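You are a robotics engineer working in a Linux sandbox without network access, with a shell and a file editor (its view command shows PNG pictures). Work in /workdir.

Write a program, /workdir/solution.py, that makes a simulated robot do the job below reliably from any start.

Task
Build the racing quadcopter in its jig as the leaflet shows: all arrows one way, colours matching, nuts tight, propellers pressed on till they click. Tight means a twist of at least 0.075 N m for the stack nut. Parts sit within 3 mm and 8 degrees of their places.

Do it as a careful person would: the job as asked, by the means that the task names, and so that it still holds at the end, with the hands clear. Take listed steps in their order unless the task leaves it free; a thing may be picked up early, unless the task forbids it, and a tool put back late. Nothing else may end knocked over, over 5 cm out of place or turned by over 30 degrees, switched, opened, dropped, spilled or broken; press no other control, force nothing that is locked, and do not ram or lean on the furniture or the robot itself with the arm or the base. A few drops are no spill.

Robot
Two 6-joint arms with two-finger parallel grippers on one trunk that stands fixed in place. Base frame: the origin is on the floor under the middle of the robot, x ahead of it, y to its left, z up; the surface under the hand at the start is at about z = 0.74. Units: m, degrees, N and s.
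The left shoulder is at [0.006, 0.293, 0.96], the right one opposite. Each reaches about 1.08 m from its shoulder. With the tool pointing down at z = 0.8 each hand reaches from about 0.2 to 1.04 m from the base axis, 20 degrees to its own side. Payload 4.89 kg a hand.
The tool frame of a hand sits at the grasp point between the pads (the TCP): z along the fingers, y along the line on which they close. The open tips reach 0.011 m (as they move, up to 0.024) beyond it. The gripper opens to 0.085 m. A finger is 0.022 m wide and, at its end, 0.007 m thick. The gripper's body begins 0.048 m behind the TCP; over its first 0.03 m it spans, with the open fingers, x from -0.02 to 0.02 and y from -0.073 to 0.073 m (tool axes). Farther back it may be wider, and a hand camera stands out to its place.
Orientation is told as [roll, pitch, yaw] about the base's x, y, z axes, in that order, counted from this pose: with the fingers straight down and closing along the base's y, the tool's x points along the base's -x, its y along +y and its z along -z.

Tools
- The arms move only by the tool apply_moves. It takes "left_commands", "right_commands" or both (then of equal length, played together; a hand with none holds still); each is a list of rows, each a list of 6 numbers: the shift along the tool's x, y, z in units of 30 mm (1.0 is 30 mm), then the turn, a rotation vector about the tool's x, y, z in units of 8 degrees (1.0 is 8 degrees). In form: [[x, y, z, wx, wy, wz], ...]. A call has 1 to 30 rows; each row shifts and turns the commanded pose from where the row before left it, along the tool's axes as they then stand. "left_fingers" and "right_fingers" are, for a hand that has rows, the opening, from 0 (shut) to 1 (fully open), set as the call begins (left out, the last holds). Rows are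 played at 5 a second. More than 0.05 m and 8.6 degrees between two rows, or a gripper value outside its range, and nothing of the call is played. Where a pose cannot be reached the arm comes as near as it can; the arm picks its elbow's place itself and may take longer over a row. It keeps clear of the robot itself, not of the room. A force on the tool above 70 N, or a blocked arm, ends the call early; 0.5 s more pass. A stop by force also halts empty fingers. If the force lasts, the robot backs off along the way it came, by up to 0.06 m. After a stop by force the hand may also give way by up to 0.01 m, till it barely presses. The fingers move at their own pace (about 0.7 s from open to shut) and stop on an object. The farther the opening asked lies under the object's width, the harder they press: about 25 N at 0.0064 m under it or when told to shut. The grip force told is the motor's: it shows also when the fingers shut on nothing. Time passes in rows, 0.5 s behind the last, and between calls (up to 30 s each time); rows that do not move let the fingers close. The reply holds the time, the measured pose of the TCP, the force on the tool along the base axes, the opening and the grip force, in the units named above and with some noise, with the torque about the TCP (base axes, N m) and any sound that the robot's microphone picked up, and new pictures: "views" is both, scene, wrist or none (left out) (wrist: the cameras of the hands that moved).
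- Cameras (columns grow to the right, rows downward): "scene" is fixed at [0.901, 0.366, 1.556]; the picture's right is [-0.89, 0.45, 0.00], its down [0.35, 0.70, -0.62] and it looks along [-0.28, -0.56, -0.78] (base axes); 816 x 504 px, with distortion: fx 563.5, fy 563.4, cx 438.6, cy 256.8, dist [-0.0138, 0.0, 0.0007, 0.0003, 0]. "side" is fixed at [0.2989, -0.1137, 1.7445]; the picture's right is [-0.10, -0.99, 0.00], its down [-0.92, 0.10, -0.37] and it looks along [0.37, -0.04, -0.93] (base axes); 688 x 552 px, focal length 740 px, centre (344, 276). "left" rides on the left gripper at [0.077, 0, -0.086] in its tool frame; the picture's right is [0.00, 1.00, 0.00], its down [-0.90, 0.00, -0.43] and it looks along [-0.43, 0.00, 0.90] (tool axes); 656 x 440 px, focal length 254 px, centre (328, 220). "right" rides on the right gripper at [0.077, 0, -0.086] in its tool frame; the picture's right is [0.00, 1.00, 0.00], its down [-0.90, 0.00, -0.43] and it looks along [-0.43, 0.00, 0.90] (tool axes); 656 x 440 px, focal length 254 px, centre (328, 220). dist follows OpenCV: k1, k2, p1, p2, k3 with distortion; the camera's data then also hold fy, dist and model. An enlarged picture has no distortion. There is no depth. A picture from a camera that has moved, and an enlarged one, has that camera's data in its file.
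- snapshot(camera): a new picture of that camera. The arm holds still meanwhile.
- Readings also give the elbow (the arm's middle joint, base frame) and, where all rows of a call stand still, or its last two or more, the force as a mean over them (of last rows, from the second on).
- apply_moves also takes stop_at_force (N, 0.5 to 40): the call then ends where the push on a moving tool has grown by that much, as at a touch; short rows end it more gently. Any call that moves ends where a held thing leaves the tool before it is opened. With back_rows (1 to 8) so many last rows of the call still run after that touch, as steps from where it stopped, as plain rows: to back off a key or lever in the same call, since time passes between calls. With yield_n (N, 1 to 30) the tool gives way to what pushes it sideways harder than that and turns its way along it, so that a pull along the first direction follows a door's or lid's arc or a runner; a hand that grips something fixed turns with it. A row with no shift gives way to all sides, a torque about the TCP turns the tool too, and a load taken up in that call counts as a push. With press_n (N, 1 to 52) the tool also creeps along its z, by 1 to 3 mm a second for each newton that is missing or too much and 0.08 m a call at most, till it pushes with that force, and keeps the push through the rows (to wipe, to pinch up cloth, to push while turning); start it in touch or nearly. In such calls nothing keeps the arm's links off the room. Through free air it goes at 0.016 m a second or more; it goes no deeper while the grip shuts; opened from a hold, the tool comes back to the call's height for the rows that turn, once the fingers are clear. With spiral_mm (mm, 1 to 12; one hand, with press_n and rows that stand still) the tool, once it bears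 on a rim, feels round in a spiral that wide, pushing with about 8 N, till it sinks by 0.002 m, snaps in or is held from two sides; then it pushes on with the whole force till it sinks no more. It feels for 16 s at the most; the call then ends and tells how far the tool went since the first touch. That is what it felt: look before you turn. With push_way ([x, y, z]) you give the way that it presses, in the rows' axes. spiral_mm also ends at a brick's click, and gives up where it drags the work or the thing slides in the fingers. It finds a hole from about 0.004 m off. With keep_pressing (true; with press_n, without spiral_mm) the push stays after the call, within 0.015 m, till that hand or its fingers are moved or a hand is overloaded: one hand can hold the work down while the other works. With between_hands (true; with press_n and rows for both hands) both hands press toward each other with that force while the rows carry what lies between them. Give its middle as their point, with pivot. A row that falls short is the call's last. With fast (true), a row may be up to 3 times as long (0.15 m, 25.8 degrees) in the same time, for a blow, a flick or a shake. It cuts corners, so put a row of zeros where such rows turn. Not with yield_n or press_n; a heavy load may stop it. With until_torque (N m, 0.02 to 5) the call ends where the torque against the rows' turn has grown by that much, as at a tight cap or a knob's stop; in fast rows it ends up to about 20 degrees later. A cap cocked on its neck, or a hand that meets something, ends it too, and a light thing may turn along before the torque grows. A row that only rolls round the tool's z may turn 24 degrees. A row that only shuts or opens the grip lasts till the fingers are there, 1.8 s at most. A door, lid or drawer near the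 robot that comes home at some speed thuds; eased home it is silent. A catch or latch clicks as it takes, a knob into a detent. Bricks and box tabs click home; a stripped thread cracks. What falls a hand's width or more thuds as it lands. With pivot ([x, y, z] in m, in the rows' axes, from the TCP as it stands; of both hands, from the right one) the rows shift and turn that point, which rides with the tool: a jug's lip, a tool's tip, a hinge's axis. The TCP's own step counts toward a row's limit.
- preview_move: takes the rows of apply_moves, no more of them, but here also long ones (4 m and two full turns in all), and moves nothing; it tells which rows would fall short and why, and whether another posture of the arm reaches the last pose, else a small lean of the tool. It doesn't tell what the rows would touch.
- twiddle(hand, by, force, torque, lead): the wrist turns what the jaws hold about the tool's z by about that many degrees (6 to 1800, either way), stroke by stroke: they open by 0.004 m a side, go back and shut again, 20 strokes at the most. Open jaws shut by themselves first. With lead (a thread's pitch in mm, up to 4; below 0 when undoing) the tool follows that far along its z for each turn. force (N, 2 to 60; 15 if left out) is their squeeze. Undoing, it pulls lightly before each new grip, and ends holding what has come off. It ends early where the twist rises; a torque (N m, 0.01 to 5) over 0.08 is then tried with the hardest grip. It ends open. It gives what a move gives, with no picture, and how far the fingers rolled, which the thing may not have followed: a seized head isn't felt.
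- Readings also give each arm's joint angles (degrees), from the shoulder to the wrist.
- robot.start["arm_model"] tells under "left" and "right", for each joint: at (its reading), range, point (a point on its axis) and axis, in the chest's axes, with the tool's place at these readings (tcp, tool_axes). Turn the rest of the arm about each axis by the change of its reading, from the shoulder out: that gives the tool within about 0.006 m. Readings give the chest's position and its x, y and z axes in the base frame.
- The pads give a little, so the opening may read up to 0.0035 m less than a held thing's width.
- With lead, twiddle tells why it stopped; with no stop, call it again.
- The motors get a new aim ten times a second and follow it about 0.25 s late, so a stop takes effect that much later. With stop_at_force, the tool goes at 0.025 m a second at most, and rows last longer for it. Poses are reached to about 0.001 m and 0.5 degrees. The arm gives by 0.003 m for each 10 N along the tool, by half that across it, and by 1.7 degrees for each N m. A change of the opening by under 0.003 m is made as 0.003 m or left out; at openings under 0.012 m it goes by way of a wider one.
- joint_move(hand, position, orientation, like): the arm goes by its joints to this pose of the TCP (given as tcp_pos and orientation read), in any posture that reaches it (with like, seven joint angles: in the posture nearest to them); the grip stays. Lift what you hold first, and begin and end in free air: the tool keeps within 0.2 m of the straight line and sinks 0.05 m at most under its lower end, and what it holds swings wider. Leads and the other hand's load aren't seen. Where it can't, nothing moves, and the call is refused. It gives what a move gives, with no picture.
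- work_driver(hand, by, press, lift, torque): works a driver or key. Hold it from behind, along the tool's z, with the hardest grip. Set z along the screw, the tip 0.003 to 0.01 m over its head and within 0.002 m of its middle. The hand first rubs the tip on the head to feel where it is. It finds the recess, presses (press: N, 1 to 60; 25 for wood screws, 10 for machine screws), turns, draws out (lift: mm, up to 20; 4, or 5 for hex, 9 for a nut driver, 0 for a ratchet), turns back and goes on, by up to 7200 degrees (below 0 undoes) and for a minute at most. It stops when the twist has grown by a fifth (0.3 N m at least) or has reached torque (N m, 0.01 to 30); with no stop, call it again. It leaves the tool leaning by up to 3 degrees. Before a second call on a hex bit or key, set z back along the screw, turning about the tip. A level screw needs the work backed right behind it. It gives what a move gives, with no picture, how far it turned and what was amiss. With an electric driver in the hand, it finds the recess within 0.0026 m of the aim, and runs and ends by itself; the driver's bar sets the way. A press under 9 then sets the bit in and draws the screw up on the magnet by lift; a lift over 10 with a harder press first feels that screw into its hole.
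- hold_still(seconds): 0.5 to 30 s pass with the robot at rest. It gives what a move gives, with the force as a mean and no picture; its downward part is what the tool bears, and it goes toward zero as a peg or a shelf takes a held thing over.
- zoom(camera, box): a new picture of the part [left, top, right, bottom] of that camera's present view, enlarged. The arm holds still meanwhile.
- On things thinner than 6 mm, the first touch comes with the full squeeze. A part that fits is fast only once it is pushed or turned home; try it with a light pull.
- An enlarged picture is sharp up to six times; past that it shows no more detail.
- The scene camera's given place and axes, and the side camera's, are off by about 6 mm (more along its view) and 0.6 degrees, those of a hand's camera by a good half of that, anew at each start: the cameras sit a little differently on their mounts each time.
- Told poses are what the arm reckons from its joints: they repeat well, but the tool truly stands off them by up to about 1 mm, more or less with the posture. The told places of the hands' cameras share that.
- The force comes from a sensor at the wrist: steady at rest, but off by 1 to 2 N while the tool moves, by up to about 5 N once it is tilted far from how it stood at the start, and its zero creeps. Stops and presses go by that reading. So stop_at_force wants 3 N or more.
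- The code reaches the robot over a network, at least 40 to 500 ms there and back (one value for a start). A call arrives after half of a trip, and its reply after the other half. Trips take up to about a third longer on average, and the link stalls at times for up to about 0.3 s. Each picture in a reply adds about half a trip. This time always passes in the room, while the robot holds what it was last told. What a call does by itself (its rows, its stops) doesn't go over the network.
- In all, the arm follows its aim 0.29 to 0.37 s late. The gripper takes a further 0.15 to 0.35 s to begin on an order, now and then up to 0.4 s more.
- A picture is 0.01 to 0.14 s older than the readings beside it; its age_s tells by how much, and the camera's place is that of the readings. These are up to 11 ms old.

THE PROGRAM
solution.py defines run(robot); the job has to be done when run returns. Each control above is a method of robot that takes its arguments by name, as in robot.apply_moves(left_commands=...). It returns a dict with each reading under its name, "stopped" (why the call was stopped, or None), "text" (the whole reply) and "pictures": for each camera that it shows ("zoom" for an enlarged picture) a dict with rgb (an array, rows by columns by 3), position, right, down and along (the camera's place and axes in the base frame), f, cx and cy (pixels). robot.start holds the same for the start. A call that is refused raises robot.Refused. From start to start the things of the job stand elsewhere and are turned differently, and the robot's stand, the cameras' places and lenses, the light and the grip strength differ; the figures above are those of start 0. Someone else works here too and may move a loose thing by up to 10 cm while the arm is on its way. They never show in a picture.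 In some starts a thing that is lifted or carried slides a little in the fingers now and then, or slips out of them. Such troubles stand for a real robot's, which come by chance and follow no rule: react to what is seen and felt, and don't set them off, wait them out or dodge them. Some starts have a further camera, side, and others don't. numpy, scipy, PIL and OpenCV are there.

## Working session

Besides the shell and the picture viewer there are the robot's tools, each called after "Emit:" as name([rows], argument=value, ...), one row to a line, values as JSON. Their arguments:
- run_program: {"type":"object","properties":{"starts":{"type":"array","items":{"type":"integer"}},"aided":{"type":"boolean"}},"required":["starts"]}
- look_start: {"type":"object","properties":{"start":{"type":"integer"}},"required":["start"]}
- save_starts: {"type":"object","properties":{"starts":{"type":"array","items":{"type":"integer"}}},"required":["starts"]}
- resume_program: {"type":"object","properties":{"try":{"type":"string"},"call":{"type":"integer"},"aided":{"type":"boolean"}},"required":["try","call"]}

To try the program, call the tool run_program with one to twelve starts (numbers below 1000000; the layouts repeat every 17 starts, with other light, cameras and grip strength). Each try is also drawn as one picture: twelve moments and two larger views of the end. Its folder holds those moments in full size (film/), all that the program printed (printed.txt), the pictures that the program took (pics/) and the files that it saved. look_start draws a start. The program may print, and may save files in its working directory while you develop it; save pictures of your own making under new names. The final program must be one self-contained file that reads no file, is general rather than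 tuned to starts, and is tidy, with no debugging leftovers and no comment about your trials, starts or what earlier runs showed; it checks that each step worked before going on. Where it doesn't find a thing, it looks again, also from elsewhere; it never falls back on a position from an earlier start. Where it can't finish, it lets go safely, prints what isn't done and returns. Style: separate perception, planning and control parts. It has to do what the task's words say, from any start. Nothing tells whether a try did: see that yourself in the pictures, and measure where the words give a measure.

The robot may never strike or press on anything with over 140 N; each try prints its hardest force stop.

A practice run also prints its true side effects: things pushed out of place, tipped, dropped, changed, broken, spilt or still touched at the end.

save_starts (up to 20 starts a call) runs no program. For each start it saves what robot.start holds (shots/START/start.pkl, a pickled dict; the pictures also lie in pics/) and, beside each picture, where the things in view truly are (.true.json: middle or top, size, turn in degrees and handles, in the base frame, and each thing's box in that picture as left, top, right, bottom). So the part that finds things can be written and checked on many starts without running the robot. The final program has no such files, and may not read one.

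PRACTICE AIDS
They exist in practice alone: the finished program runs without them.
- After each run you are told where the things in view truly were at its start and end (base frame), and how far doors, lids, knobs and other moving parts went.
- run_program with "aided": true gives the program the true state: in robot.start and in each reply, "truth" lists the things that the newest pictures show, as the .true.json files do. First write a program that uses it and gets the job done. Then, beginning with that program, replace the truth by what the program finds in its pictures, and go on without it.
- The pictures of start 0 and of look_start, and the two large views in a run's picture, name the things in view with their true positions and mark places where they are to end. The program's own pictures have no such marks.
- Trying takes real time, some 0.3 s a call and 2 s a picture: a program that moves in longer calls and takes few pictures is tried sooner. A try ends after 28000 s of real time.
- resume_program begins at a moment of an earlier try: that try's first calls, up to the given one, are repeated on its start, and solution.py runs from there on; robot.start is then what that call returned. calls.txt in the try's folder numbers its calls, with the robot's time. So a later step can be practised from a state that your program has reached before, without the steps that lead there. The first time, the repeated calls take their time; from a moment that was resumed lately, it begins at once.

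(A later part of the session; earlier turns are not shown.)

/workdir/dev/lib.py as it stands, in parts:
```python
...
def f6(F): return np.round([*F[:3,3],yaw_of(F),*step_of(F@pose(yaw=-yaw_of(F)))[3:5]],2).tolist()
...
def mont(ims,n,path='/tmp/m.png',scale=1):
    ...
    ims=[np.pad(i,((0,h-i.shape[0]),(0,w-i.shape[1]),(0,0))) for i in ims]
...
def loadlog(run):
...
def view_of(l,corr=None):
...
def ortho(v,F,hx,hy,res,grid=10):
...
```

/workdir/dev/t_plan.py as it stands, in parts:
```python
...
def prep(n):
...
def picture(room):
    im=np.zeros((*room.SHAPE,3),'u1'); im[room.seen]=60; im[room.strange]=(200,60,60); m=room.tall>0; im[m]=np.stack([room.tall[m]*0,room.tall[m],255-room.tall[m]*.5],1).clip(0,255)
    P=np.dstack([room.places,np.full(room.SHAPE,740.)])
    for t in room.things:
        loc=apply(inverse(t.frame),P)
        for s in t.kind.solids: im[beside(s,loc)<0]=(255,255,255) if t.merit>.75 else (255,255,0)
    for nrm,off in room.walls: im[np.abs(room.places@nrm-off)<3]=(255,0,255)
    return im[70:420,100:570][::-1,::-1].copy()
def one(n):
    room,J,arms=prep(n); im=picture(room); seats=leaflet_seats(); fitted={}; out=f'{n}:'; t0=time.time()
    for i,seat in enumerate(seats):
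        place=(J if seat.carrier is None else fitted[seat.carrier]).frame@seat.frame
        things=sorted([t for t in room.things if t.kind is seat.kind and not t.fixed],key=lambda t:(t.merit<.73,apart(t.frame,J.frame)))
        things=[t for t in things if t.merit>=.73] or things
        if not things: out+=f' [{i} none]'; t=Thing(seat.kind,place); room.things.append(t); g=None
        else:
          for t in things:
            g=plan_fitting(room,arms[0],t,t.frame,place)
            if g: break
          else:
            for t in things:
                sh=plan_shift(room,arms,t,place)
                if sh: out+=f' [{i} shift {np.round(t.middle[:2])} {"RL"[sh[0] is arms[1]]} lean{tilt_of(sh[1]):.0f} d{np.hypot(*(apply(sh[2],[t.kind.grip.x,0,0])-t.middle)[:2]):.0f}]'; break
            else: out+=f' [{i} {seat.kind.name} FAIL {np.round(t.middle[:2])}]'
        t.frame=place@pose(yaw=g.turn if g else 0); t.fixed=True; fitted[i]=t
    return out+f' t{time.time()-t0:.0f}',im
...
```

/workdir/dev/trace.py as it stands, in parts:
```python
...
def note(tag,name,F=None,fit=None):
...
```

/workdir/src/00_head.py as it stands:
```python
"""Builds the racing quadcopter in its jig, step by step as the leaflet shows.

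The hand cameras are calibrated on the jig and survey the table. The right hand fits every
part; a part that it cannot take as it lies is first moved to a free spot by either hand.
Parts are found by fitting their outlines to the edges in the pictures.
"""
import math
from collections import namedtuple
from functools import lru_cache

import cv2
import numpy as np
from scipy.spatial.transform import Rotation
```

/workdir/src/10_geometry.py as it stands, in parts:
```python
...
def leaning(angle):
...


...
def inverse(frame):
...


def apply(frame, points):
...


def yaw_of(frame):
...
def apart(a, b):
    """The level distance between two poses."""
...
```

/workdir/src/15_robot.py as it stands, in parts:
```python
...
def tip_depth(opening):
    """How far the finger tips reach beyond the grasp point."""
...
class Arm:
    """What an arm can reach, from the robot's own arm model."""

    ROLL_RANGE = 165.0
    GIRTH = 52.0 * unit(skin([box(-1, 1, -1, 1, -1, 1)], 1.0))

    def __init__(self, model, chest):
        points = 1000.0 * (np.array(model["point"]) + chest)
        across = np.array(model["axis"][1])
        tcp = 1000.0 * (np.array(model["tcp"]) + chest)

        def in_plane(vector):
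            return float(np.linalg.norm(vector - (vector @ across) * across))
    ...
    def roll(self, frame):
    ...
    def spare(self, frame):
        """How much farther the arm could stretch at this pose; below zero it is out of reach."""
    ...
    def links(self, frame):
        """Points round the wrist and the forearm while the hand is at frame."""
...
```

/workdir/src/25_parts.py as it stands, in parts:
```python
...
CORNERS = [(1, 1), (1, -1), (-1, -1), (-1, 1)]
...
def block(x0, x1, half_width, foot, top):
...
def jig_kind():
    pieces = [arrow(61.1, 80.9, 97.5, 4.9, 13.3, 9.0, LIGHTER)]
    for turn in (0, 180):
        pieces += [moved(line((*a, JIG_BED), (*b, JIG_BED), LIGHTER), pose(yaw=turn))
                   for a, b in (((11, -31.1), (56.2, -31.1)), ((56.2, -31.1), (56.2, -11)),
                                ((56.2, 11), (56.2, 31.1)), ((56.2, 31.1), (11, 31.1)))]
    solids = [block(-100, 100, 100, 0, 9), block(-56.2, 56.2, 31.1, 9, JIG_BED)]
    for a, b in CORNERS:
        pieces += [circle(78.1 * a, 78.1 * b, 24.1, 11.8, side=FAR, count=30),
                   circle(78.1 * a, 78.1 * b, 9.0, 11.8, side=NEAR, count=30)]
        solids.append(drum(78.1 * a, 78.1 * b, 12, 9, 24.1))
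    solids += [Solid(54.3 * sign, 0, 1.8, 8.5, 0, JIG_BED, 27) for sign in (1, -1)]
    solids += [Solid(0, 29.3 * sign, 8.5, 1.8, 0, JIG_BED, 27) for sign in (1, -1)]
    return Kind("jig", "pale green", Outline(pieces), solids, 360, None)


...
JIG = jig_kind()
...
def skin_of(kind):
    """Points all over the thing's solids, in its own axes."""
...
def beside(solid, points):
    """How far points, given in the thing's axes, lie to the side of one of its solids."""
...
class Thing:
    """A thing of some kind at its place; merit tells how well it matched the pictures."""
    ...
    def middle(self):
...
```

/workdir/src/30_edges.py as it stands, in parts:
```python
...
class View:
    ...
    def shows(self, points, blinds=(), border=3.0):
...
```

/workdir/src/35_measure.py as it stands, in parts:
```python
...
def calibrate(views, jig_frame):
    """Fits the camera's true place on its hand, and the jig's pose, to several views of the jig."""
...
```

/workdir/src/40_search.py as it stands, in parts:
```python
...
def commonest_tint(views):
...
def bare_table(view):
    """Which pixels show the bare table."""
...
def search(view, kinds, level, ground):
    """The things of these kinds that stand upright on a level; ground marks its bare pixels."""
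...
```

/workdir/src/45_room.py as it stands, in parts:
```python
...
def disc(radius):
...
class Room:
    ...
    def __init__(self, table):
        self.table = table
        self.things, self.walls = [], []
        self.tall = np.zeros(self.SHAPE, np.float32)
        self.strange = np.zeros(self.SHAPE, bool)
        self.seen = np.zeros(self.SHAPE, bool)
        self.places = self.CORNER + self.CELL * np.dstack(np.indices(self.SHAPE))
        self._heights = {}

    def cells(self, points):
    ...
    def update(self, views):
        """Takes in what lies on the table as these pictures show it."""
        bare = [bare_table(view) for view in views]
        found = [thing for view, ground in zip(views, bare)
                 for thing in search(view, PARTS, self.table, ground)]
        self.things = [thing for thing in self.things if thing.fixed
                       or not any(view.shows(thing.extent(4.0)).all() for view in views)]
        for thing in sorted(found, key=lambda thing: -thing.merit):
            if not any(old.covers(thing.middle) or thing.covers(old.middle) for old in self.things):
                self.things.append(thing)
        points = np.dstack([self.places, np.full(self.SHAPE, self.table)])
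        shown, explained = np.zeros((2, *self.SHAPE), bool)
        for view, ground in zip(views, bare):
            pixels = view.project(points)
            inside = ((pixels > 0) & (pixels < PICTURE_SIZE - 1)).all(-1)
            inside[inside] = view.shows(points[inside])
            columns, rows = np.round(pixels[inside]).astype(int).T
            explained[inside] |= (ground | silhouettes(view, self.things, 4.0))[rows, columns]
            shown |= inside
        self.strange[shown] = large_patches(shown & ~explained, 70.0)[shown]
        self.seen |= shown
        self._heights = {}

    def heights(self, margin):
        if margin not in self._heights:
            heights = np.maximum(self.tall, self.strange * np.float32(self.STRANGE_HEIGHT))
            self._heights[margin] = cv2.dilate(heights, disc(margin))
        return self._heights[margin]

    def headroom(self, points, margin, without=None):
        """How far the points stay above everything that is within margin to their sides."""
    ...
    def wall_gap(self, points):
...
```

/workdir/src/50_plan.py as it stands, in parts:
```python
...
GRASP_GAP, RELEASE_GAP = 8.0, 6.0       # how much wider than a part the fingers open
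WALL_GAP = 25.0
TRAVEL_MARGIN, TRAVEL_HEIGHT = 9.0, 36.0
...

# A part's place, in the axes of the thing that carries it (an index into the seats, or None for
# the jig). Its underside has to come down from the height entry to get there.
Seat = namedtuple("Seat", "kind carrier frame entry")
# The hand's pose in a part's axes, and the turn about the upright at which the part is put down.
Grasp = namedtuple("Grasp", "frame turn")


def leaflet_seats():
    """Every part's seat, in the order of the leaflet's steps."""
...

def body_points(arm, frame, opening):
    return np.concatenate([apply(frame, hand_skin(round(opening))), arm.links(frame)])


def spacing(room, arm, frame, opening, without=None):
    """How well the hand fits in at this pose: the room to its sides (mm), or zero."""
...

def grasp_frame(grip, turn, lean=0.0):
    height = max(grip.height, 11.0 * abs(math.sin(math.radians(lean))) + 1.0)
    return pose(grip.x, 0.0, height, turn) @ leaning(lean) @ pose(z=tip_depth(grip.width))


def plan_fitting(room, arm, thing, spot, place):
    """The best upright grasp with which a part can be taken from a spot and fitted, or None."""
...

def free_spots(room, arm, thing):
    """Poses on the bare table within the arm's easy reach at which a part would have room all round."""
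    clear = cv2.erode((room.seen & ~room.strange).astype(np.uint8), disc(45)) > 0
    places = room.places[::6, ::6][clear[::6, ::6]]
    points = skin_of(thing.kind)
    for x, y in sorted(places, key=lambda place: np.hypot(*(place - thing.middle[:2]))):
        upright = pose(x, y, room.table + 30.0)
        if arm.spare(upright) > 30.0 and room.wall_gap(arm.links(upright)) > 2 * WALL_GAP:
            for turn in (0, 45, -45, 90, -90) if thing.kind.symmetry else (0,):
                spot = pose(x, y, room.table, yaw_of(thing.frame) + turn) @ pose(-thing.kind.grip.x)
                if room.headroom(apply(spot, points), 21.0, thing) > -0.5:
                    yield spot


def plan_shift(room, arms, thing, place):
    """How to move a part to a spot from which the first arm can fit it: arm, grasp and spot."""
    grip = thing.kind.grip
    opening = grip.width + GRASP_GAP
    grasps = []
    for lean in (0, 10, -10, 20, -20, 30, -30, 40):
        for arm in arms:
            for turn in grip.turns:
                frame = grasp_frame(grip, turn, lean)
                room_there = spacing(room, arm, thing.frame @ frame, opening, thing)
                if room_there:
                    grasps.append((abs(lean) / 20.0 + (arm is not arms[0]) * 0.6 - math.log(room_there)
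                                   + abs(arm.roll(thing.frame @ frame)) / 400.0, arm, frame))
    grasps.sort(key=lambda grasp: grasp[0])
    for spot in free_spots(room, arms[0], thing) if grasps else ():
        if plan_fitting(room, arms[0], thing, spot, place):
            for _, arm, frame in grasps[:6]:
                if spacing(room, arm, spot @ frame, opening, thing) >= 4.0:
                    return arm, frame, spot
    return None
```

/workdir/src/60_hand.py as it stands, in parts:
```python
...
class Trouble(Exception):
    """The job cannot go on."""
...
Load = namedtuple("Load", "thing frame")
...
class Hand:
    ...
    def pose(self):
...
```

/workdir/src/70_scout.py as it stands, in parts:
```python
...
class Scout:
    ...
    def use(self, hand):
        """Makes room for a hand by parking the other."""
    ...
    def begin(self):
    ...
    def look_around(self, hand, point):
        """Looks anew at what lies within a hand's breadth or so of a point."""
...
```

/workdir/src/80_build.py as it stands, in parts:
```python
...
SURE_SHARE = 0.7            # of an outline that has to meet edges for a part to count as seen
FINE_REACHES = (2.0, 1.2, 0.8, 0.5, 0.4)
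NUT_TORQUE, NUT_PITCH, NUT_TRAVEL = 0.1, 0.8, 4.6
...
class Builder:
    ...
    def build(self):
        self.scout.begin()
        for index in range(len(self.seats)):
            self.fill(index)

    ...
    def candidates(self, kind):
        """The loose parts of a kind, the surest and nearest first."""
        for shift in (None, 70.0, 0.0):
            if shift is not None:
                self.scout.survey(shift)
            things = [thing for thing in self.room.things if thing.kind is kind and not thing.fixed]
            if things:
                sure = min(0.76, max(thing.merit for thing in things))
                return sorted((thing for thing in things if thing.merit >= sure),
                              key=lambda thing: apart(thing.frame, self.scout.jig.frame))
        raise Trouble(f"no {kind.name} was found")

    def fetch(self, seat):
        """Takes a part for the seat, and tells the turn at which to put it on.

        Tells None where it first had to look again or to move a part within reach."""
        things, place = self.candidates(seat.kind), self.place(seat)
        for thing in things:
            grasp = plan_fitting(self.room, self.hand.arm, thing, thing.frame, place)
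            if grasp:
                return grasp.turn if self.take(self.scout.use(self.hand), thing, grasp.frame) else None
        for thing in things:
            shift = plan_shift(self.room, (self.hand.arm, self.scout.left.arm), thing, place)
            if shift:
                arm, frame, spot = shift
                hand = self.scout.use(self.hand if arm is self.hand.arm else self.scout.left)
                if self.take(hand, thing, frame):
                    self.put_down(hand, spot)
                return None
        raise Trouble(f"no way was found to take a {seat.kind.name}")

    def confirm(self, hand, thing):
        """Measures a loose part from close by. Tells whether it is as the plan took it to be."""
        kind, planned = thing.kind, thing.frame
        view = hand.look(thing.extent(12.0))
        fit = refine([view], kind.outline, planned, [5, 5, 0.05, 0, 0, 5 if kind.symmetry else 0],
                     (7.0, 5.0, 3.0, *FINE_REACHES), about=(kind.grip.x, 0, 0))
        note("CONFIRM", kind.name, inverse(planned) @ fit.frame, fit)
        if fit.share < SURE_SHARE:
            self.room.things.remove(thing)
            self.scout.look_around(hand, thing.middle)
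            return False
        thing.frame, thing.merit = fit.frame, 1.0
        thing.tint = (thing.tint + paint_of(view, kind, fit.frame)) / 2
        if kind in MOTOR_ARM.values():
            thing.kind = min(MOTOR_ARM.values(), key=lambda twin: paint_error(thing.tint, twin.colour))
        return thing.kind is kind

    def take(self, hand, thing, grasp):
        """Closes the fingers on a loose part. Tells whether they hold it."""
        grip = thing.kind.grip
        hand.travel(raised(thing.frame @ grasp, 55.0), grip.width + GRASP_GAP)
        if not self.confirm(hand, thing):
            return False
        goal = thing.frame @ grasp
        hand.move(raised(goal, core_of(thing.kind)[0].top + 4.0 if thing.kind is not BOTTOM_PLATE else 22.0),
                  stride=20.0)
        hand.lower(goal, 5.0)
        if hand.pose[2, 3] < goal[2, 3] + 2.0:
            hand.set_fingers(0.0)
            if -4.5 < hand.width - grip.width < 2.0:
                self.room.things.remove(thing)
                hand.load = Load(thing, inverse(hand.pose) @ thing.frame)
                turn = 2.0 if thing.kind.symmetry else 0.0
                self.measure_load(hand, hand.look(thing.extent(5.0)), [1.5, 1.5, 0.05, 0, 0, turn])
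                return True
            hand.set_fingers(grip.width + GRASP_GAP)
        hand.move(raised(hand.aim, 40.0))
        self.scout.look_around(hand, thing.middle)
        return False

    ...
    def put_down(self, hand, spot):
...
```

```bash
cd /workdir && python3 - <<'E'
import re
def sub(f,a,b,n=1):
    s=open(f).read(); assert s.count(a)>=1,(f,a); open(f,'w').write(s.replace(a,b,n))
sub('src/15_robot.py','GIRTH = 52.0','GIRTH = 48.0')
sub('src/50_plan.py','WALL_GAP = 25.0','WALL_GAP = 20.0')
s=open('src/50_plan.py').read()
i=s.index('def free_spots')
s=s[:i]+'''def free_spots(room, arm, thing):
    """Poses on the bare table within the arm's easy reach at which a part would have room all round."""
    clear = cv2.erode((room.seen & ~room.strange).astype(np.uint8), disc(45)) & room.among_things()
    places = room.places[::6, ::6][clear[::6, ::6] > 0]
    points = skin_of(thing.kind)
    for x, y in sorted(places, key=lambda place: np.hypot(*(place - thing.middle[:2]))):
        upright = pose(x, y, room.table + 30.0)
        if arm.spare(upright) > 30.0 and room.wall_gap(arm.links(upright)) > 2 * WALL_GAP:
            for turn in (0, 45, -45, 90, -90) if thing.kind.symmetry else (0,):
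                spot = pose(x, y, room.table, yaw_of(thing.frame) + turn) @ pose(-thing.kind.grip.x)
                if room.headroom(apply(spot, points), 21.0, thing) > -0.5:
                    yield spot


def any_grasps(room, arms, thing):
    """The ways in which a part can be taken at all, the best first: each an arm and a hand's pose."""
    grip = thing.kind.grip
    grasps = []
    for lean in (0, 10, -10, 20, -20, 30, -30, 40, -40):
        for arm in arms:
            for turn in grip.turns:
                frame = grasp_frame(grip, turn, lean)
                room_there = spacing(room, arm, thing.frame @ frame, grip.width + GRASP_GAP, thing)
                if room_there:
                    grasps.append((abs(lean) / 20.0 + (arm is not arms[0]) * 0.6 - math.log(room_there)
                                   + abs(arm.roll(thing.frame @ frame)) / 400.0, arm, frame))
        if len(grasps) > 12:
            break
    return [grasp[1:] for grasp in sorted(grasps, key=lambda grasp: grasp[0])]


def plan_shift(room, fitter, thing, grasps, place):
    """How to move a part, by one of the grasps, to a spot from which the fitter can fit it."""
    for spot in free_spots(room, fitter, thing) if grasps else ():
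        if plan_fitting(room, fitter, thing, spot, place):
            for arm, frame in grasps[:6]:
                if spacing(room, arm, spot @ frame, thing.kind.grip.width + GRASP_GAP, thing) >= 4.0:
                    return Shift(arm, frame, spot)
    return None
'''
s=s.replace('''Grasp = namedtuple("Grasp", "frame turn")
''','''Grasp = namedtuple("Grasp", "frame turn")
# The arm that moves a loose part, its hand's pose in the part's axes, and the part's new pose.
Shift = namedtuple("Shift", "arm frame spot")
''')
s=s.replace('''def body_points(''','''def finished_model(seats, jig):
    """All parts as they will stand when the job is done."""
    things = []
    for seat in seats:
        carrier = jig if seat.carrier is None else things[seat.carrier]
        things.append(Thing(seat.kind, carrier.frame @ seat.frame, fixed=True))
    return things


def body_points(''')
open('src/50_plan.py','w').write(s)
sub('src/45_room.py','''    def heights(self, margin):''','''    def among_things(self):
        """Which cells lie between places where things were seen, and so are surely on the table."""
        mask = np.zeros(self.SHAPE, np.uint8)
        rows, columns = self.cells(np.array(self.lain))
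        return cv2.fillConvexPoly(mask, cv2.convexHull(np.int32(np.stack([columns, rows], 1))), 1)

    def together_with(self, things):
        """The room as it would be with these things in it as well."""
        room = copy.copy(self)
        room.things = self.things + things
        return room

    def heights(self, margin):''')
sub('src/45_room.py','self.things, self.walls = [], []','self.things, self.walls, self.lain = [], [], []')
sub('src/45_room.py','''                self.things.append(thing)
''','''                self.things.append(thing)
                self.lain.append(thing.middle)
''')
sub('src/00_head.py','import math\n','import copy\nimport math\n')
s=open('src/80_build.py').read()
a=s.index('        for thing in things:\n            shift = plan_shift'); b=s.index('    def confirm')
s=s[:a]+'''        if any(self.shift(thing, self.room, place) for thing in things):
            return None
        raise Trouble(f"no way was found to take a {seat.kind.name}")

    def shift(self, thing, later, place):
        """Moves a part to where it can be taken in the room as it will be. Tells whether it tried."""
        hands = {hand.arm: hand for hand in (self.hand, self.scout.left)}
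        plan = plan_shift(later, self.hand.arm, thing, any_grasps(self.room, list(hands), thing), place)
        if plan:
            hand = self.scout.use(hands[plan.arm])
            note("SHIFT", thing.kind.name, f"{hand.side} {f6(thing.frame)} {f6(plan.frame)} {f6(plan.spot)}")
            if self.take(hand, thing, plan.frame):
                self.put_down(hand, plan.spot)
        return plan is not None

    def clear_way(self):
        """Moves those parts away from the jig that the parts before them would shut in."""
        model = finished_model(self.seats, self.scout.jig)
        for thing in [thing for thing in self.room.things if not thing.fixed]:
            last = max(index for index, seat in enumerate(self.seats) if seat.kind is thing.kind)
            later = self.room.together_with(model[:last])
            if apart(thing.frame, self.scout.jig.frame) < 220.0 and thing in self.room.things \\
                    and thing.merit > SURE_MERIT and not any_grasps(later, [self.hand.arm], thing):
                try:
                    self.shift(thing, later, model[last].frame)
                except Slip as slip:
                    self.scout.look_around(self.hand, slip.args[0].middle)

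'''+s[b:]
s=s.replace('''        self.scout.begin()
''','''        self.scout.begin()
        self.clear_way()
''').replace('min(0.76, max','min(SURE_MERIT, max').replace('''FINE_REACHES = (''','''SURE_MERIT = 0.76
FINE_REACHES = (''')
open('src/80_build.py','w').write(s)

s=open('dev/t_plan.py').read()
s=s.replace("    for i,seat in enumerate(seats):","""    model=finished_model(seats,J)
    for t in [t for t in room.things if not t.fixed]:
        last=max(i for i,s in enumerate(seats) if s.kind is t.kind); later=room.together_with(model[:last])
        if apart(t.frame,J.frame)<220 and t.merit>.76 and not any_grasps(later,arms[:1],t):
            sh=plan_shift(later,arms[0],t,any_grasps(room,arms,t),model[last].frame)
            out+=f' [early {t.kind.name} {np.round(t.middle[:2])} {"FAIL" if sh is None else np.round(sh.spot[:2,3])}]'
            if sh: t.frame=sh.spot
    for i,seat in enumerate(seats):""")
s=s.replace("sh=plan_shift(room,arms,t,place)","sh=plan_shift(room,arms[0],t,any_grasps(room,arms,t),place)").replace("beside(s,loc)<0","beside(s,loc)<=0")
open('dev/t_plan.py','w').write(s)
E
OMP_NUM_THREADS=1 python3 dev/t_plan.py
```

```text
1: [3 shift [956.  22.] L lean20 d115] [4 shift [802. 158.] L lean0 d53] [15 shift [ 818. -229.] R lean30 d132] [19 shift [ 597. -601.] R lean30 d85] t10
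2: [3 shift [977.  81.] L lean20 d172] [4 shift [842. 161.] L lean0 d91] t2
3: [3 shift [957.  84.] L lean20 d147] [4 shift [794. 116.] L lean0 d29] [5 shift [ 790. -214.] R lean0 d25] [15 shift [ 606. -593.] R lean10 d96] [18 shift [ 518. -589.] R lean10 d73] t3
4: [early red propeller [ 638. -297.] FAIL] [3 shift [855. 117.] L lean0 d97] [4 shift [798. 157.] L lean0 d49] [9 shift [ 757. -257.] R lean30 d36] [15 shift [ 765. -225.] R lean30 d27] [18 red propeller FAIL [ 638. -297.]] t16
5: [3 shift [960. -79.] R lean20 d79] [15 shift [ 709. -392.] R lean30 d34] t9
6: [3 shift [931. 142.] L lean10 d157] [4 shift [799. 183.] L lean0 d67] [9 shift [956.  43.] L lean20 d123] [11 shift [ 513. -566.] R lean10 d57] [15 shift [ 653. -294.] R lean30 d25] t9
7: [4 shift [922.  33.] L lean10 d88] [18 shift [ 545. -637.] R lean10 d67] t3
8: [3 shift [935. 127.] L lean10 d149] [4 shift [976.  20.] R lean30 d131] [15 shift [599. -55.] R lean30 d26] t13
9: [3 shift [900.   3.] R lean10 d56] [5 shift [944. -70.] R lean20 d63] t2
10: [3 shift [902.  69.] L lean10 d87] [4 shift [808. 152.] L lean0 d65] [5 shift [ 617. -352.] R lean0 d21] [8 shift [ 750. -347.] R lean40 d25] [9 shift [968. -48.] R lean20 d94] [19 shift [ 562. -610.] R lean10 d40] t7
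11: [3 shift [885.  -3.] R lean10 d40] [4 shift [906. 112.] L lean0 d118] [5 shift [ 848. -320.] R lean0 d16] t3
12: [3 shift [951.  90.] L lean10 d139] [9 shift [895. 189.] L lean0 d150] t1
```

```bash
cd /workdir && cat > /tmp/t1.py <<'E'
exec(open('/workdir/dev/t_plan.py').read().split("if __name__")[0])
ims=[]
for n,xy in ((4,[638,-297]),(5,[709,-392])):
  room,J,arms=prep(n)
  t=min(room.things,key=lambda t:np.hypot(*(t.middle[:2]-xy)))
  print(t.kind.name,f6(t.frame),f6(J.frame))
  for turn in (0,180,90):
    for lean in (0,):
      F=t.frame@grasp_frame(t.kind.grip,turn,lean); P=body_points(arms[0],F,24)
      print(turn,lean,round(arms[0].spare(F)),round(arms[0].roll(F)),round(room.wall_gap(P)),[round(room.headroom(P,m,t),1) for m in (6,2.5,1.2)])
  for o in room.things:
    if apart(o.frame,t.frame)<130: print(o.kind.name,f6(o.frame),round(o.merit,2))
  ims.append(picture(room)[60:290,100:400])
mont(ims,2,scale=2.5)
E
OMP_NUM_THREADS=1 python3 /tmp/t1.py
```

```text
red propeller [637.87, -296.79, 740.0, 164.07, 0.0, 0.0] [664.79, -180.65, 740.0, -102.67, 0.0, 0.0]
0 0 333 165 185 [-6.1, -6.1, -6.1]
180 0 333 -15 185 [-6.1, -6.1, -6.1]
90 0 333 -105 185 [2.9, 2.9, 2.9]
jig [664.79, -180.65, 740.0, -102.67, 0.0, 0.0] 1.0
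red propeller [637.87, -296.79, 740.0, 164.07, 0.0, 0.0] 0.99
flight controller [684.91, -376.53, 740.0, -82.59, 0.0, 0.0] 0.96
spacer sleeve [756.58, -257.04, 740.0, 0.0, 0.0, 0.0] 0.87
stack nut [709.45, -392.42, 740.0, 0.0, 0.0, 0.0] [714.17, -281.47, 740.0, -102.8, 0.0, 0.0]
0 0 273 9 239 [-5.6, -5.6, -5.6]
180 0 273 -171 239 [-5.6, -5.6, -5.6]
90 0 273 99 239 [-5.6, -5.6, -5.6]
jig [714.17, -281.47, 740.0, -102.8, 0.0, 0.0] 0.97
flight controller [823.48, -441.89, 740.0, -95.55, 0.0, 0.0] 0.96
stack nut [694.35, -456.77, 740.0, 0.0, 0.0, 0.0] 0.95
stack nut [709.45, -392.42, 740.0, 0.0, 0.0, 0.0] 0.84
stack nut [618.05, -479.71, 740.0, 0.0, 0.0, 0.0] 0.78
```

View /tmp/m.png

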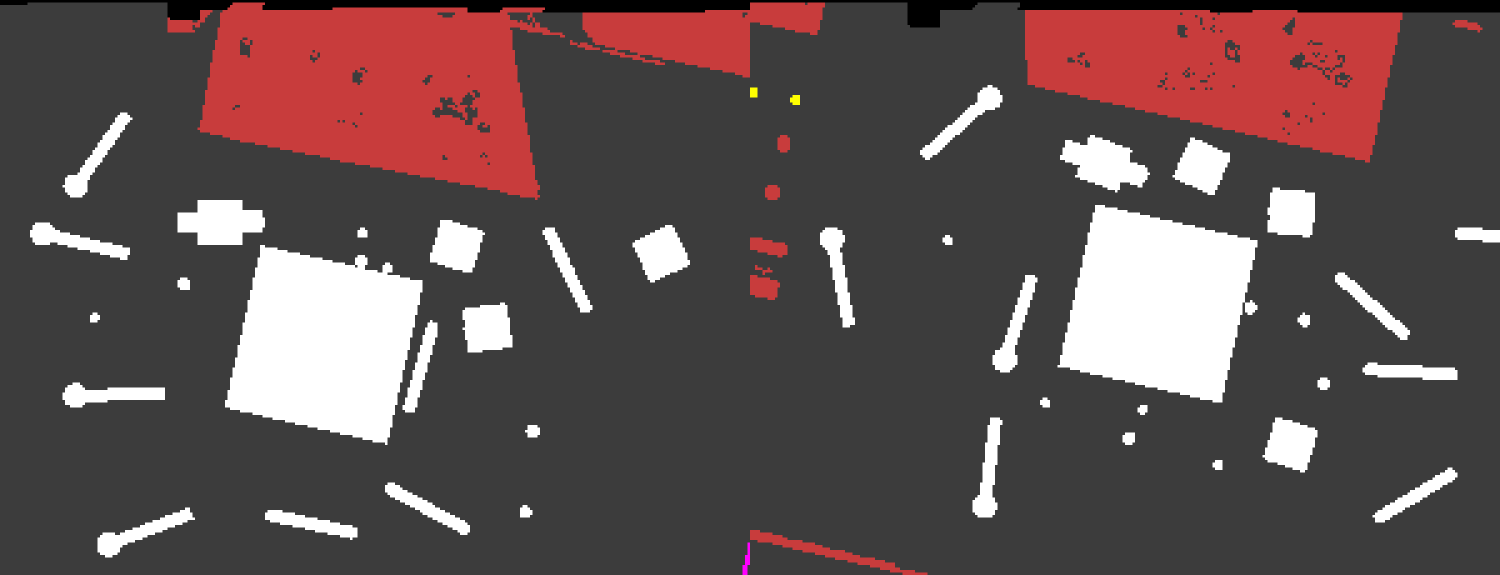

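```bash
cd /workdir && cat > /tmp/t1.py <<'E'
exec(open('/workdir/dev/t_plan.py').read().split("if __name__")[0])
ims=[]
for n in (4,5):
    L=loadlog(f'016_start{n}'); V=[view_of(l) for l in L]
    tr=commonest_tint(V[:6])
    for v in V: v.table_tint=tr
    J=search(V[8],[JIG],740.,bare_table(V[8]))[0]
    cr,Jr,sr=calibrate(V[6:11],J.frame)
    V=[view_of(l,cr) for l in L[:11]]
    best=max(V[:6],key=lambda v:v.shows(apply(Jr,[(a*130,b*130,9) for a,b in CORNERS])).sum()-apart(v.frame,Jr)/1000)
    ims.append(ortho(best,Jr@pose(z=9),140,140,.4,20))
mont(ims,2)
E
OMP_NUM_THREADS=1 python3 /tmp/t1.py
```

```text
(no output)
```

View /tmp/m.png

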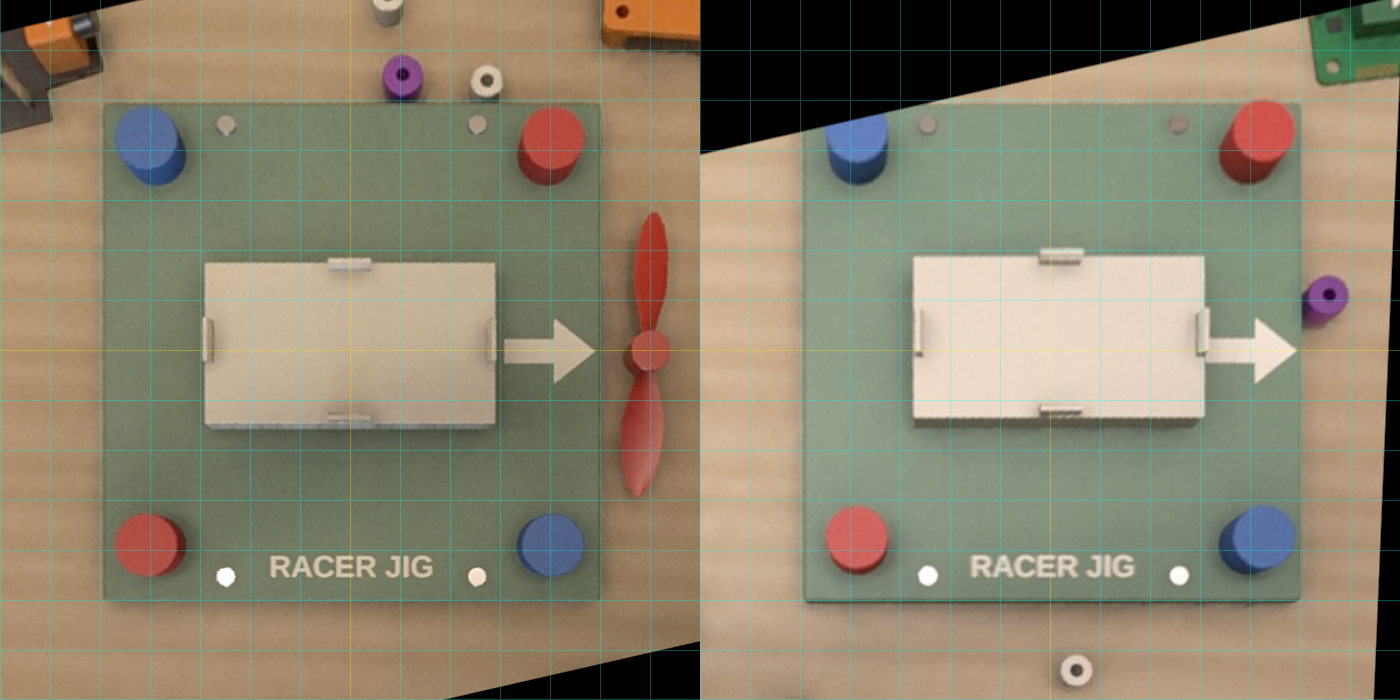

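```bash
cd /workdir && python3 - <<'E'
def sub(f,a,b,n=1):
    s=open(f).read(); assert s.count(a)>=1,(f,a); open(f,'w').write(s.replace(a,b,n))
sub('src/25_parts.py','block(-100, 100, 100, 0, 9)','block(-99.5, 99.5, 99.5, 0, 9)')
s=open('src/50_plan.py').read()
a=s.index('def any_grasps'); b=s.index('def plan_shift')
s=s[:a]+'''def any_grasps(room, arms, thing):
    """The ways in which a part can be taken at all, the best first: each an arm and a hand's pose."""
    grip = thing.kind.grip
    grasps = []
    for cost, lean, offset in GRASP_VARIANTS:
        if grasps and cost - math.log(6.0) > min(grasp[0] for grasp in grasps) + 0.3:
            break
        for arm in arms:
            for turn in grip.turns:
                frame = grasp_frame(grip, turn, lean, offset)
                room_there = spacing(room, arm, thing.frame @ frame, grip.width + GRASP_GAP, thing)
                if room_there:
                    grasps.append((cost + (arm is not arms[0]) * 0.6 - math.log(room_there)
                                   + abs(arm.roll(thing.frame @ frame)) / 400.0, arm, frame))
    return [grasp[1:] for grasp in sorted(grasps, key=lambda grasp: grasp[0])]


'''+s[b:]
s=s.replace('''def grasp_frame(grip, turn, lean=0.0):
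    height = max(grip.height, 11.0 * abs(math.sin(math.radians(lean))) + 1.0)
    return pose(grip.x, 0.0, height, turn) @ leaning(lean) @ pose(z=tip_depth(grip.width))
''','''def grasp_frame(grip, turn, lean=0.0, offset=(0.0, 0.0, 0.0)):
    height = max(grip.height, 11.0 * abs(math.sin(math.radians(lean))) + 1.0)
    return pose(grip.x, 0.0, height, turn) @ pose(*offset) @ leaning(lean) \\
        @ pose(z=tip_depth(grip.width))
''')
s=s.replace('''
# A part's place,''','''# Ways to take a part that lies awkwardly: how poor each is, the hand's lean, and its offset.
GRASP_VARIANTS = sorted((abs(lean) / 20.0 + np.abs(offset) @ [0.08, 0.3, 0.2], lean, offset)
                        for lean in (0, 10, -10, 20, -20, 30, -30, 40, -40)
                        for offset in ((0, 0, 0), (6, 0, 0), (-6, 0, 0), (0, 2.5, 1.5), (0, -2.5, 1.5),
                                       (0, 0, 3)))

# A part's place,''',1)
open('src/50_plan.py','w').write(s)
sub('src/80_build.py','''                hand.load = Load(thing, inverse(hand.pose) @ thing.frame)
''','''                held = inverse(hand.pose) @ thing.frame
                hand.load = Load(thing, pose(y=-apply(held, [grip.x, 0.0, 0.0])[1]) @ held)
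''')
E
OMP_NUM_THREADS=1 python3 dev/t_plan.py
```

```text
1: [3 shift [956.  22.] R lean20 d115] [4 shift [802. 158.] R lean10 d53] [15 shift [ 818. -229.] R lean0 d28] [19 shift [ 597. -601.] R lean30 d85] t6
2: [3 shift [977.  81.] L lean20 d172] [4 shift [842. 161.] L lean0 d91] t2
3: [3 shift [957.  84.] L lean10 d147] [4 shift [794. 116.] R lean0 d29] [5 shift [ 790. -214.] R lean0 d25] [15 shift [ 606. -593.] R lean10 d96] [18 shift [ 518. -589.] R lean10 d73] t2
4: [3 shift [855. 117.] L lean0 d97] [4 shift [798. 157.] R lean10 d49] [9 shift [ 757. -257.] R lean20 d36] [15 shift [ 765. -225.] R lean0 d27] [18 shift [ 638. -297.] R lean0 d40] t57
5: [3 shift [960. -79.] R lean20 d79] [15 shift [ 709. -392.] R lean0 d30] t16
6: [3 shift [931. 142.] L lean10 d157] [4 shift [799. 183.] L lean0 d67] [9 shift [956.  43.] R lean30 d123] [11 shift [ 513. -566.] R lean10 d57] [15 shift [ 653. -294.] R lean0 d25] t6
7: [4 shift [922.  33.] R lean20 d88] [18 shift [ 545. -637.] R lean10 d67] t2
8: [3 shift [935. 127.] L lean10 d149] [4 shift [976.  20.] R lean30 d131] t14
9: [3 shift [900.   3.] R lean10 d56] [5 shift [944. -70.] R lean10 d63] t1
10: [3 shift [902.  69.] R lean20 d87] [4 shift [808. 152.] R lean10 d65] [5 shift [ 617. -352.] R lean0 d21] [8 shift [ 750. -347.] R lean30 d25] [9 shift [968. -48.] R lean20 d94] [19 shift [ 562. -610.] R lean0 d40] t24
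11: [3 shift [885.  -3.] R lean10 d40] [4 shift [906. 112.] L lean0 d118] [5 shift [ 848. -320.] R lean0 d16] t3
12: [3 shift [951.  90.] L lean10 d139] [9 shift [895. 189.] L lean0 d150] t1
```

```bash
cd /workdir && python3 dev/build.py dev/trace.py
```

```text
built 1728 lines
```

Emit:
run_program(starts=[2,3,7,11])

```text
start 2: the program ran to its end; ended at 43 s after 25 calls; force stops 0; side effects: none; picture: runs/019_start2/film.png
truly, at the start (base frame, m): bottom plate middle [0.847, -0.11, 0.766], turned -101.0 degrees; motor arm middle [0.569, -0.057, 0.755], turned -103.0 degrees; spacer sleeve middle [0.807, -0.011, 0.746], turned -11.0 degrees; motor arm middle [0.685, 0.094, 0.755], turned 35.0 degrees; spacer sleeve middle [0.53, 0.052, 0.746], turned -74.0 degrees; motor arm middle [1.009, 0.049, 0.755], turned 136.0 degrees; spacer sleeve middle [0.486, -0.018, 0.746], turned -140.0 degrees; motor arm middle [0.841, 0.114, 0.755], turned 89.0 degrees; spacer sleeve middle [0.736, -0.062, 0.746], turned 164.0 degrees; speed controller middle [0.81, -0.236, 0.744], turned -122.0 degrees; flight controller middle [0.777, -0.335, 0.746], turned -75.0 degrees; top plate middle [0.629, -0.314, 0.747], turned 17.0 degrees; push-on propeller middle [0.796, -0.476, 0.746], turned -176.0 degrees; stack nut middle [0.381, -0.303, 0.746], turned 122.0 degrees; push-on propeller middle [0.471, -0.296, 0.746], turned -130.0 degrees; stack nut middle [0.579, -0.458, 0.746], turned 176.0 degrees
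truly, at the end (base frame, m): bottom plate middle [0.847, -0.11, 0.766], turned -101.0 degrees; motor arm middle [0.569, -0.057, 0.755], turned -103.0 degrees; spacer sleeve middle [0.807, -0.011, 0.746], turned -11.0 degrees; motor arm middle [0.685, 0.094, 0.755], turned 35.0 degrees; spacer sleeve middle [0.53, 0.052, 0.746], turned -74.0 degrees; motor arm middle [1.009, 0.049, 0.755], turned 136.0 degrees; spacer sleeve middle [0.486, -0.018, 0.746], turned -140.0 degrees; motor arm middle [0.841, 0.114, 0.755], turned 89.0 degrees; spacer sleeve middle [0.736, -0.062, 0.746], turned 164.0 degrees; speed controller middle [0.81, -0.236, 0.744], turned -122.0 degrees; flight controller middle [0.777, -0.335, 0.746], turned -75.0 degrees; top plate middle [0.629, -0.314, 0.747], turned 17.0 degrees; push-on propeller middle [0.796, -0.476, 0.746], turned -176.0 degrees; stack nut middle [0.381, -0.303, 0.746], turned 122.0 degrees; push-on propeller middle [0.471, -0.296, 0.746], turned -130.0 degrees; stack nut middle [0.579, -0.458, 0.746], turned 176.0 degrees
Not finished: the right arm was stopped on its way: stopped in row 20 (right hand): the arm was blocked (forearm on something outside); the commanded pose is now the measured one.

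start 3: the program ran to its end; ended at 48 s after 25 calls; force stops 0; side effects: none; picture: runs/019_start3/film.png
truly, at the start (base frame, m): bottom plate middle [0.623, 0.028, 0.766], turned -83.0 degrees; motor arm middle [0.558, 0.289, 0.755], turned -124.0 degrees; spacer sleeve middle [0.52, -0.137, 0.746], turned 152.0 degrees; motor arm middle [0.715, 0.027, 0.755], turned -93.0 degrees; spacer sleeve middle [0.719, 0.189, 0.746], turned -95.0 degrees; motor arm middle [1.003, 0.085, 0.755], turned -179.0 degrees; spacer sleeve middle [0.808, -0.115, 0.746], turned 179.0 degrees; motor arm middle [0.796, 0.07, 0.755], turned 92.0 degrees; spacer sleeve middle [0.553, -0.058, 0.746], turned -105.0 degrees; speed controller middle [0.79, -0.212, 0.744], turned -99.0 degrees; flight controller middle [0.685, -0.336, 0.746], turned -162.0 degrees; top plate middle [0.78, -0.38, 0.747], turned -91.0 degrees; push-on propeller middle [0.363, -0.294, 0.746], turned -159.0 degrees; stack nut middle [0.467, -0.144, 0.746], turned 67.0 degrees; push-on propeller middle [0.752, -0.545, 0.746], turned -131.0 degrees; stack nut middle [0.75, -0.32, 0.746], turned -169.0 degrees
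truly, at the end (base frame, m): bottom plate middle [0.623, 0.028, 0.766], turned -83.0 degrees; motor arm middle [0.558, 0.289, 0.755], turned -124.0 degrees; spacer sleeve middle [0.52, -0.137, 0.746], turned 152.0 degrees; motor arm middle [0.715, 0.027, 0.755], turned -93.0 degrees; spacer sleeve middle [0.719, 0.189, 0.746], turned -95.0 degrees; motor arm middle [1.003, 0.085, 0.755], turned -179.0 degrees; spacer sleeve middle [0.808, -0.115, 0.746], turned 179.0 degrees; motor arm middle [0.796, 0.07, 0.755], turned 92.0 degrees; spacer sleeve middle [0.553, -0.058, 0.746], turned -105.0 degrees; speed controller middle [0.79, -0.212, 0.744], turned -99.0 degrees; flight controller middle [0.685, -0.336, 0.746], turned -162.0 degrees; top plate middle [0.78, -0.38, 0.747], turned -91.0 degrees; push-on propeller middle [0.363, -0.294, 0.746], turned -159.0 degrees; stack nut middle [0.467, -0.144, 0.746], turned 67.0 degrees; push-on propeller middle [0.752, -0.545, 0.746], turned -131.0 degrees; stack nut middle [0.75, -0.32, 0.746], turned -169.0 degrees
Not finished: the right arm was stopped on its way: stopped in row 20 (right hand): the arm was blocked (forearm on something outside); the commanded pose is now the measured one.

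start 7: the program ran to its end; ended at 72 s after 48 calls; force stops 0; side effects: none; picture: runs/019_start7/film.png
truly, at the start (base frame, m): bottom plate middle [0.878, -0.094, 0.766], turned -99.0 degrees; motor arm middle [0.6, 0.07, 0.755], turned 83.0 degrees; spacer sleeve middle [0.489, -0.202, 0.746], turned -167.0 degrees; motor arm middle [0.792, 0.035, 0.755], turned 75.0 degrees; spacer sleeve middle [0.548, -0.173, 0.746], turned -29.0 degrees; motor arm middle [0.701, 0.159, 0.755], turned -7.0 degrees; spacer sleeve middle [0.51, -0.093, 0.746], turned 59.0 degrees; motor arm middle [0.966, 0.027, 0.755], turned 173.0 degrees; spacer sleeve middle [0.846, -0.272, 0.746], turned -8.0 degrees; speed controller middle [0.746, -0.078, 0.744], turned 164.0 degrees; flight controller middle [0.815, -0.375, 0.746], turned -138.0 degrees; top plate middle [0.806, -0.467, 0.747], turned -179.0 degrees; push-on propeller middle [0.545, -0.634, 0.746], turned 37.0 degrees; stack nut middle [0.722, -0.377, 0.746], turned 146.0 degrees; push-on propeller middle [0.528, -0.415, 0.746], turned 72.0 degrees; stack nut middle [0.622, -0.125, 0.746], turned 48.0 degrees
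truly, at the end (base frame, m): bottom plate middle [0.878, -0.094, 0.766], turned -99.0 degrees; motor arm middle [0.6, 0.07, 0.755], turned 83.0 degrees; spacer sleeve middle [0.489, -0.202, 0.746], turned -167.0 degrees; motor arm middle [0.792, 0.035, 0.755], turned 75.0 degrees; spacer sleeve middle [0.548, -0.173, 0.746], turned -29.0 degrees; motor arm middle [0.701, 0.159, 0.755], turned -7.0 degrees; spacer sleeve middle [0.51, -0.093, 0.746], turned 59.0 degrees; motor arm middle [0.966, 0.027, 0.755], turned 173.0 degrees; spacer sleeve middle [0.846, -0.272, 0.746], turned -8.0 degrees; speed controller middle [0.746, -0.078, 0.744], turned 164.0 degrees; flight controller middle [0.815, -0.375, 0.746], turned -138.0 degrees; top plate middle [0.806, -0.467, 0.747], turned -179.0 degrees; push-on propeller middle [0.545, -0.634, 0.746], turned 37.0 degrees; stack nut middle [0.722, -0.377, 0.746], turned 146.0 degrees; push-on propeller middle [0.528, -0.415, 0.746], turned 72.0 degrees; stack nut middle [0.622, -0.125, 0.746], turned 48.0 degrees
Not finished: the left camera could not be calibrated on the jig.

start 11: the program ran to its end; ended at 84 s after 46 calls; force stops 0; side effects: none; picture: runs/019_start11/film.png
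truly, at the start (base frame, m): bottom plate middle [0.897, -0.18, 0.766], turned -96.0 degrees; motor arm middle [0.582, 0.019, 0.755], turned 54.0 degrees; spacer sleeve middle [0.669, 0.05, 0.746], turned -114.0 degrees; motor arm middle [0.781, 0.013, 0.755], turned 174.0 degrees; spacer sleeve middle [0.746, -0.091, 0.746], turned 87.0 degrees; motor arm middle [0.931, -0.007, 0.755], turned 176.0 degrees; spacer sleeve middle [0.767, -0.412, 0.746], turned 178.0 degrees; motor arm middle [0.953, 0.107, 0.755], turned 171.0 degrees; spacer sleeve middle [0.628, -0.153, 0.746], turned -67.0 degrees; speed controller middle [0.848, -0.319, 0.744], turned -101.0 degrees; flight controller middle [0.854, -0.425, 0.746], turned -106.0 degrees; top plate middle [0.882, -0.631, 0.747], turned -168.0 degrees; push-on propeller middle [0.551, -0.304, 0.746], turned 98.0 degrees; stack nut middle [0.576, -0.521, 0.746], turned 122.0 degrees; push-on propeller middle [0.456, -0.378, 0.746], turned 105.0 degrees; stack nut middle [0.588, -0.575, 0.746], turned -35.0 degrees
truly, at the end (base frame, m): bottom plate middle [0.897, -0.18, 0.766], turned -96.0 degrees; motor arm middle [0.582, 0.019, 0.755], turned 54.0 degrees; spacer sleeve middle [0.669, 0.05, 0.746], turned -114.0 degrees; motor arm middle [0.781, 0.013, 0.755], turned 174.0 degrees; spacer sleeve middle [0.746, -0.091, 0.746], turned 87.0 degrees; motor arm middle [0.931, -0.007, 0.755], turned 176.0 degrees; spacer sleeve middle [0.767, -0.412, 0.746], turned 178.0 degrees; motor arm middle [0.953, 0.107, 0.755], turned 171.0 degrees; spacer sleeve middle [0.628, -0.153, 0.746], turned -67.0 degrees; speed controller middle [0.848, -0.319, 0.744], turned -101.0 degrees; flight controller middle [0.854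, -0.425, 0.746], turned -106.0 degrees; top plate middle [0.882, -0.631, 0.747], turned -168.0 degrees; push-on propeller middle [0.551, -0.304, 0.746], turned 98.0 degrees; stack nut middle [0.576, -0.521, 0.746], turned 122.0 degrees; push-on propeller middle [0.456, -0.378, 0.746], turned 105.0 degrees; stack nut middle [0.588, -0.575, 0.746], turned -35.0 degrees
Not finished: the left camera could not be calibrated on the jig.
```

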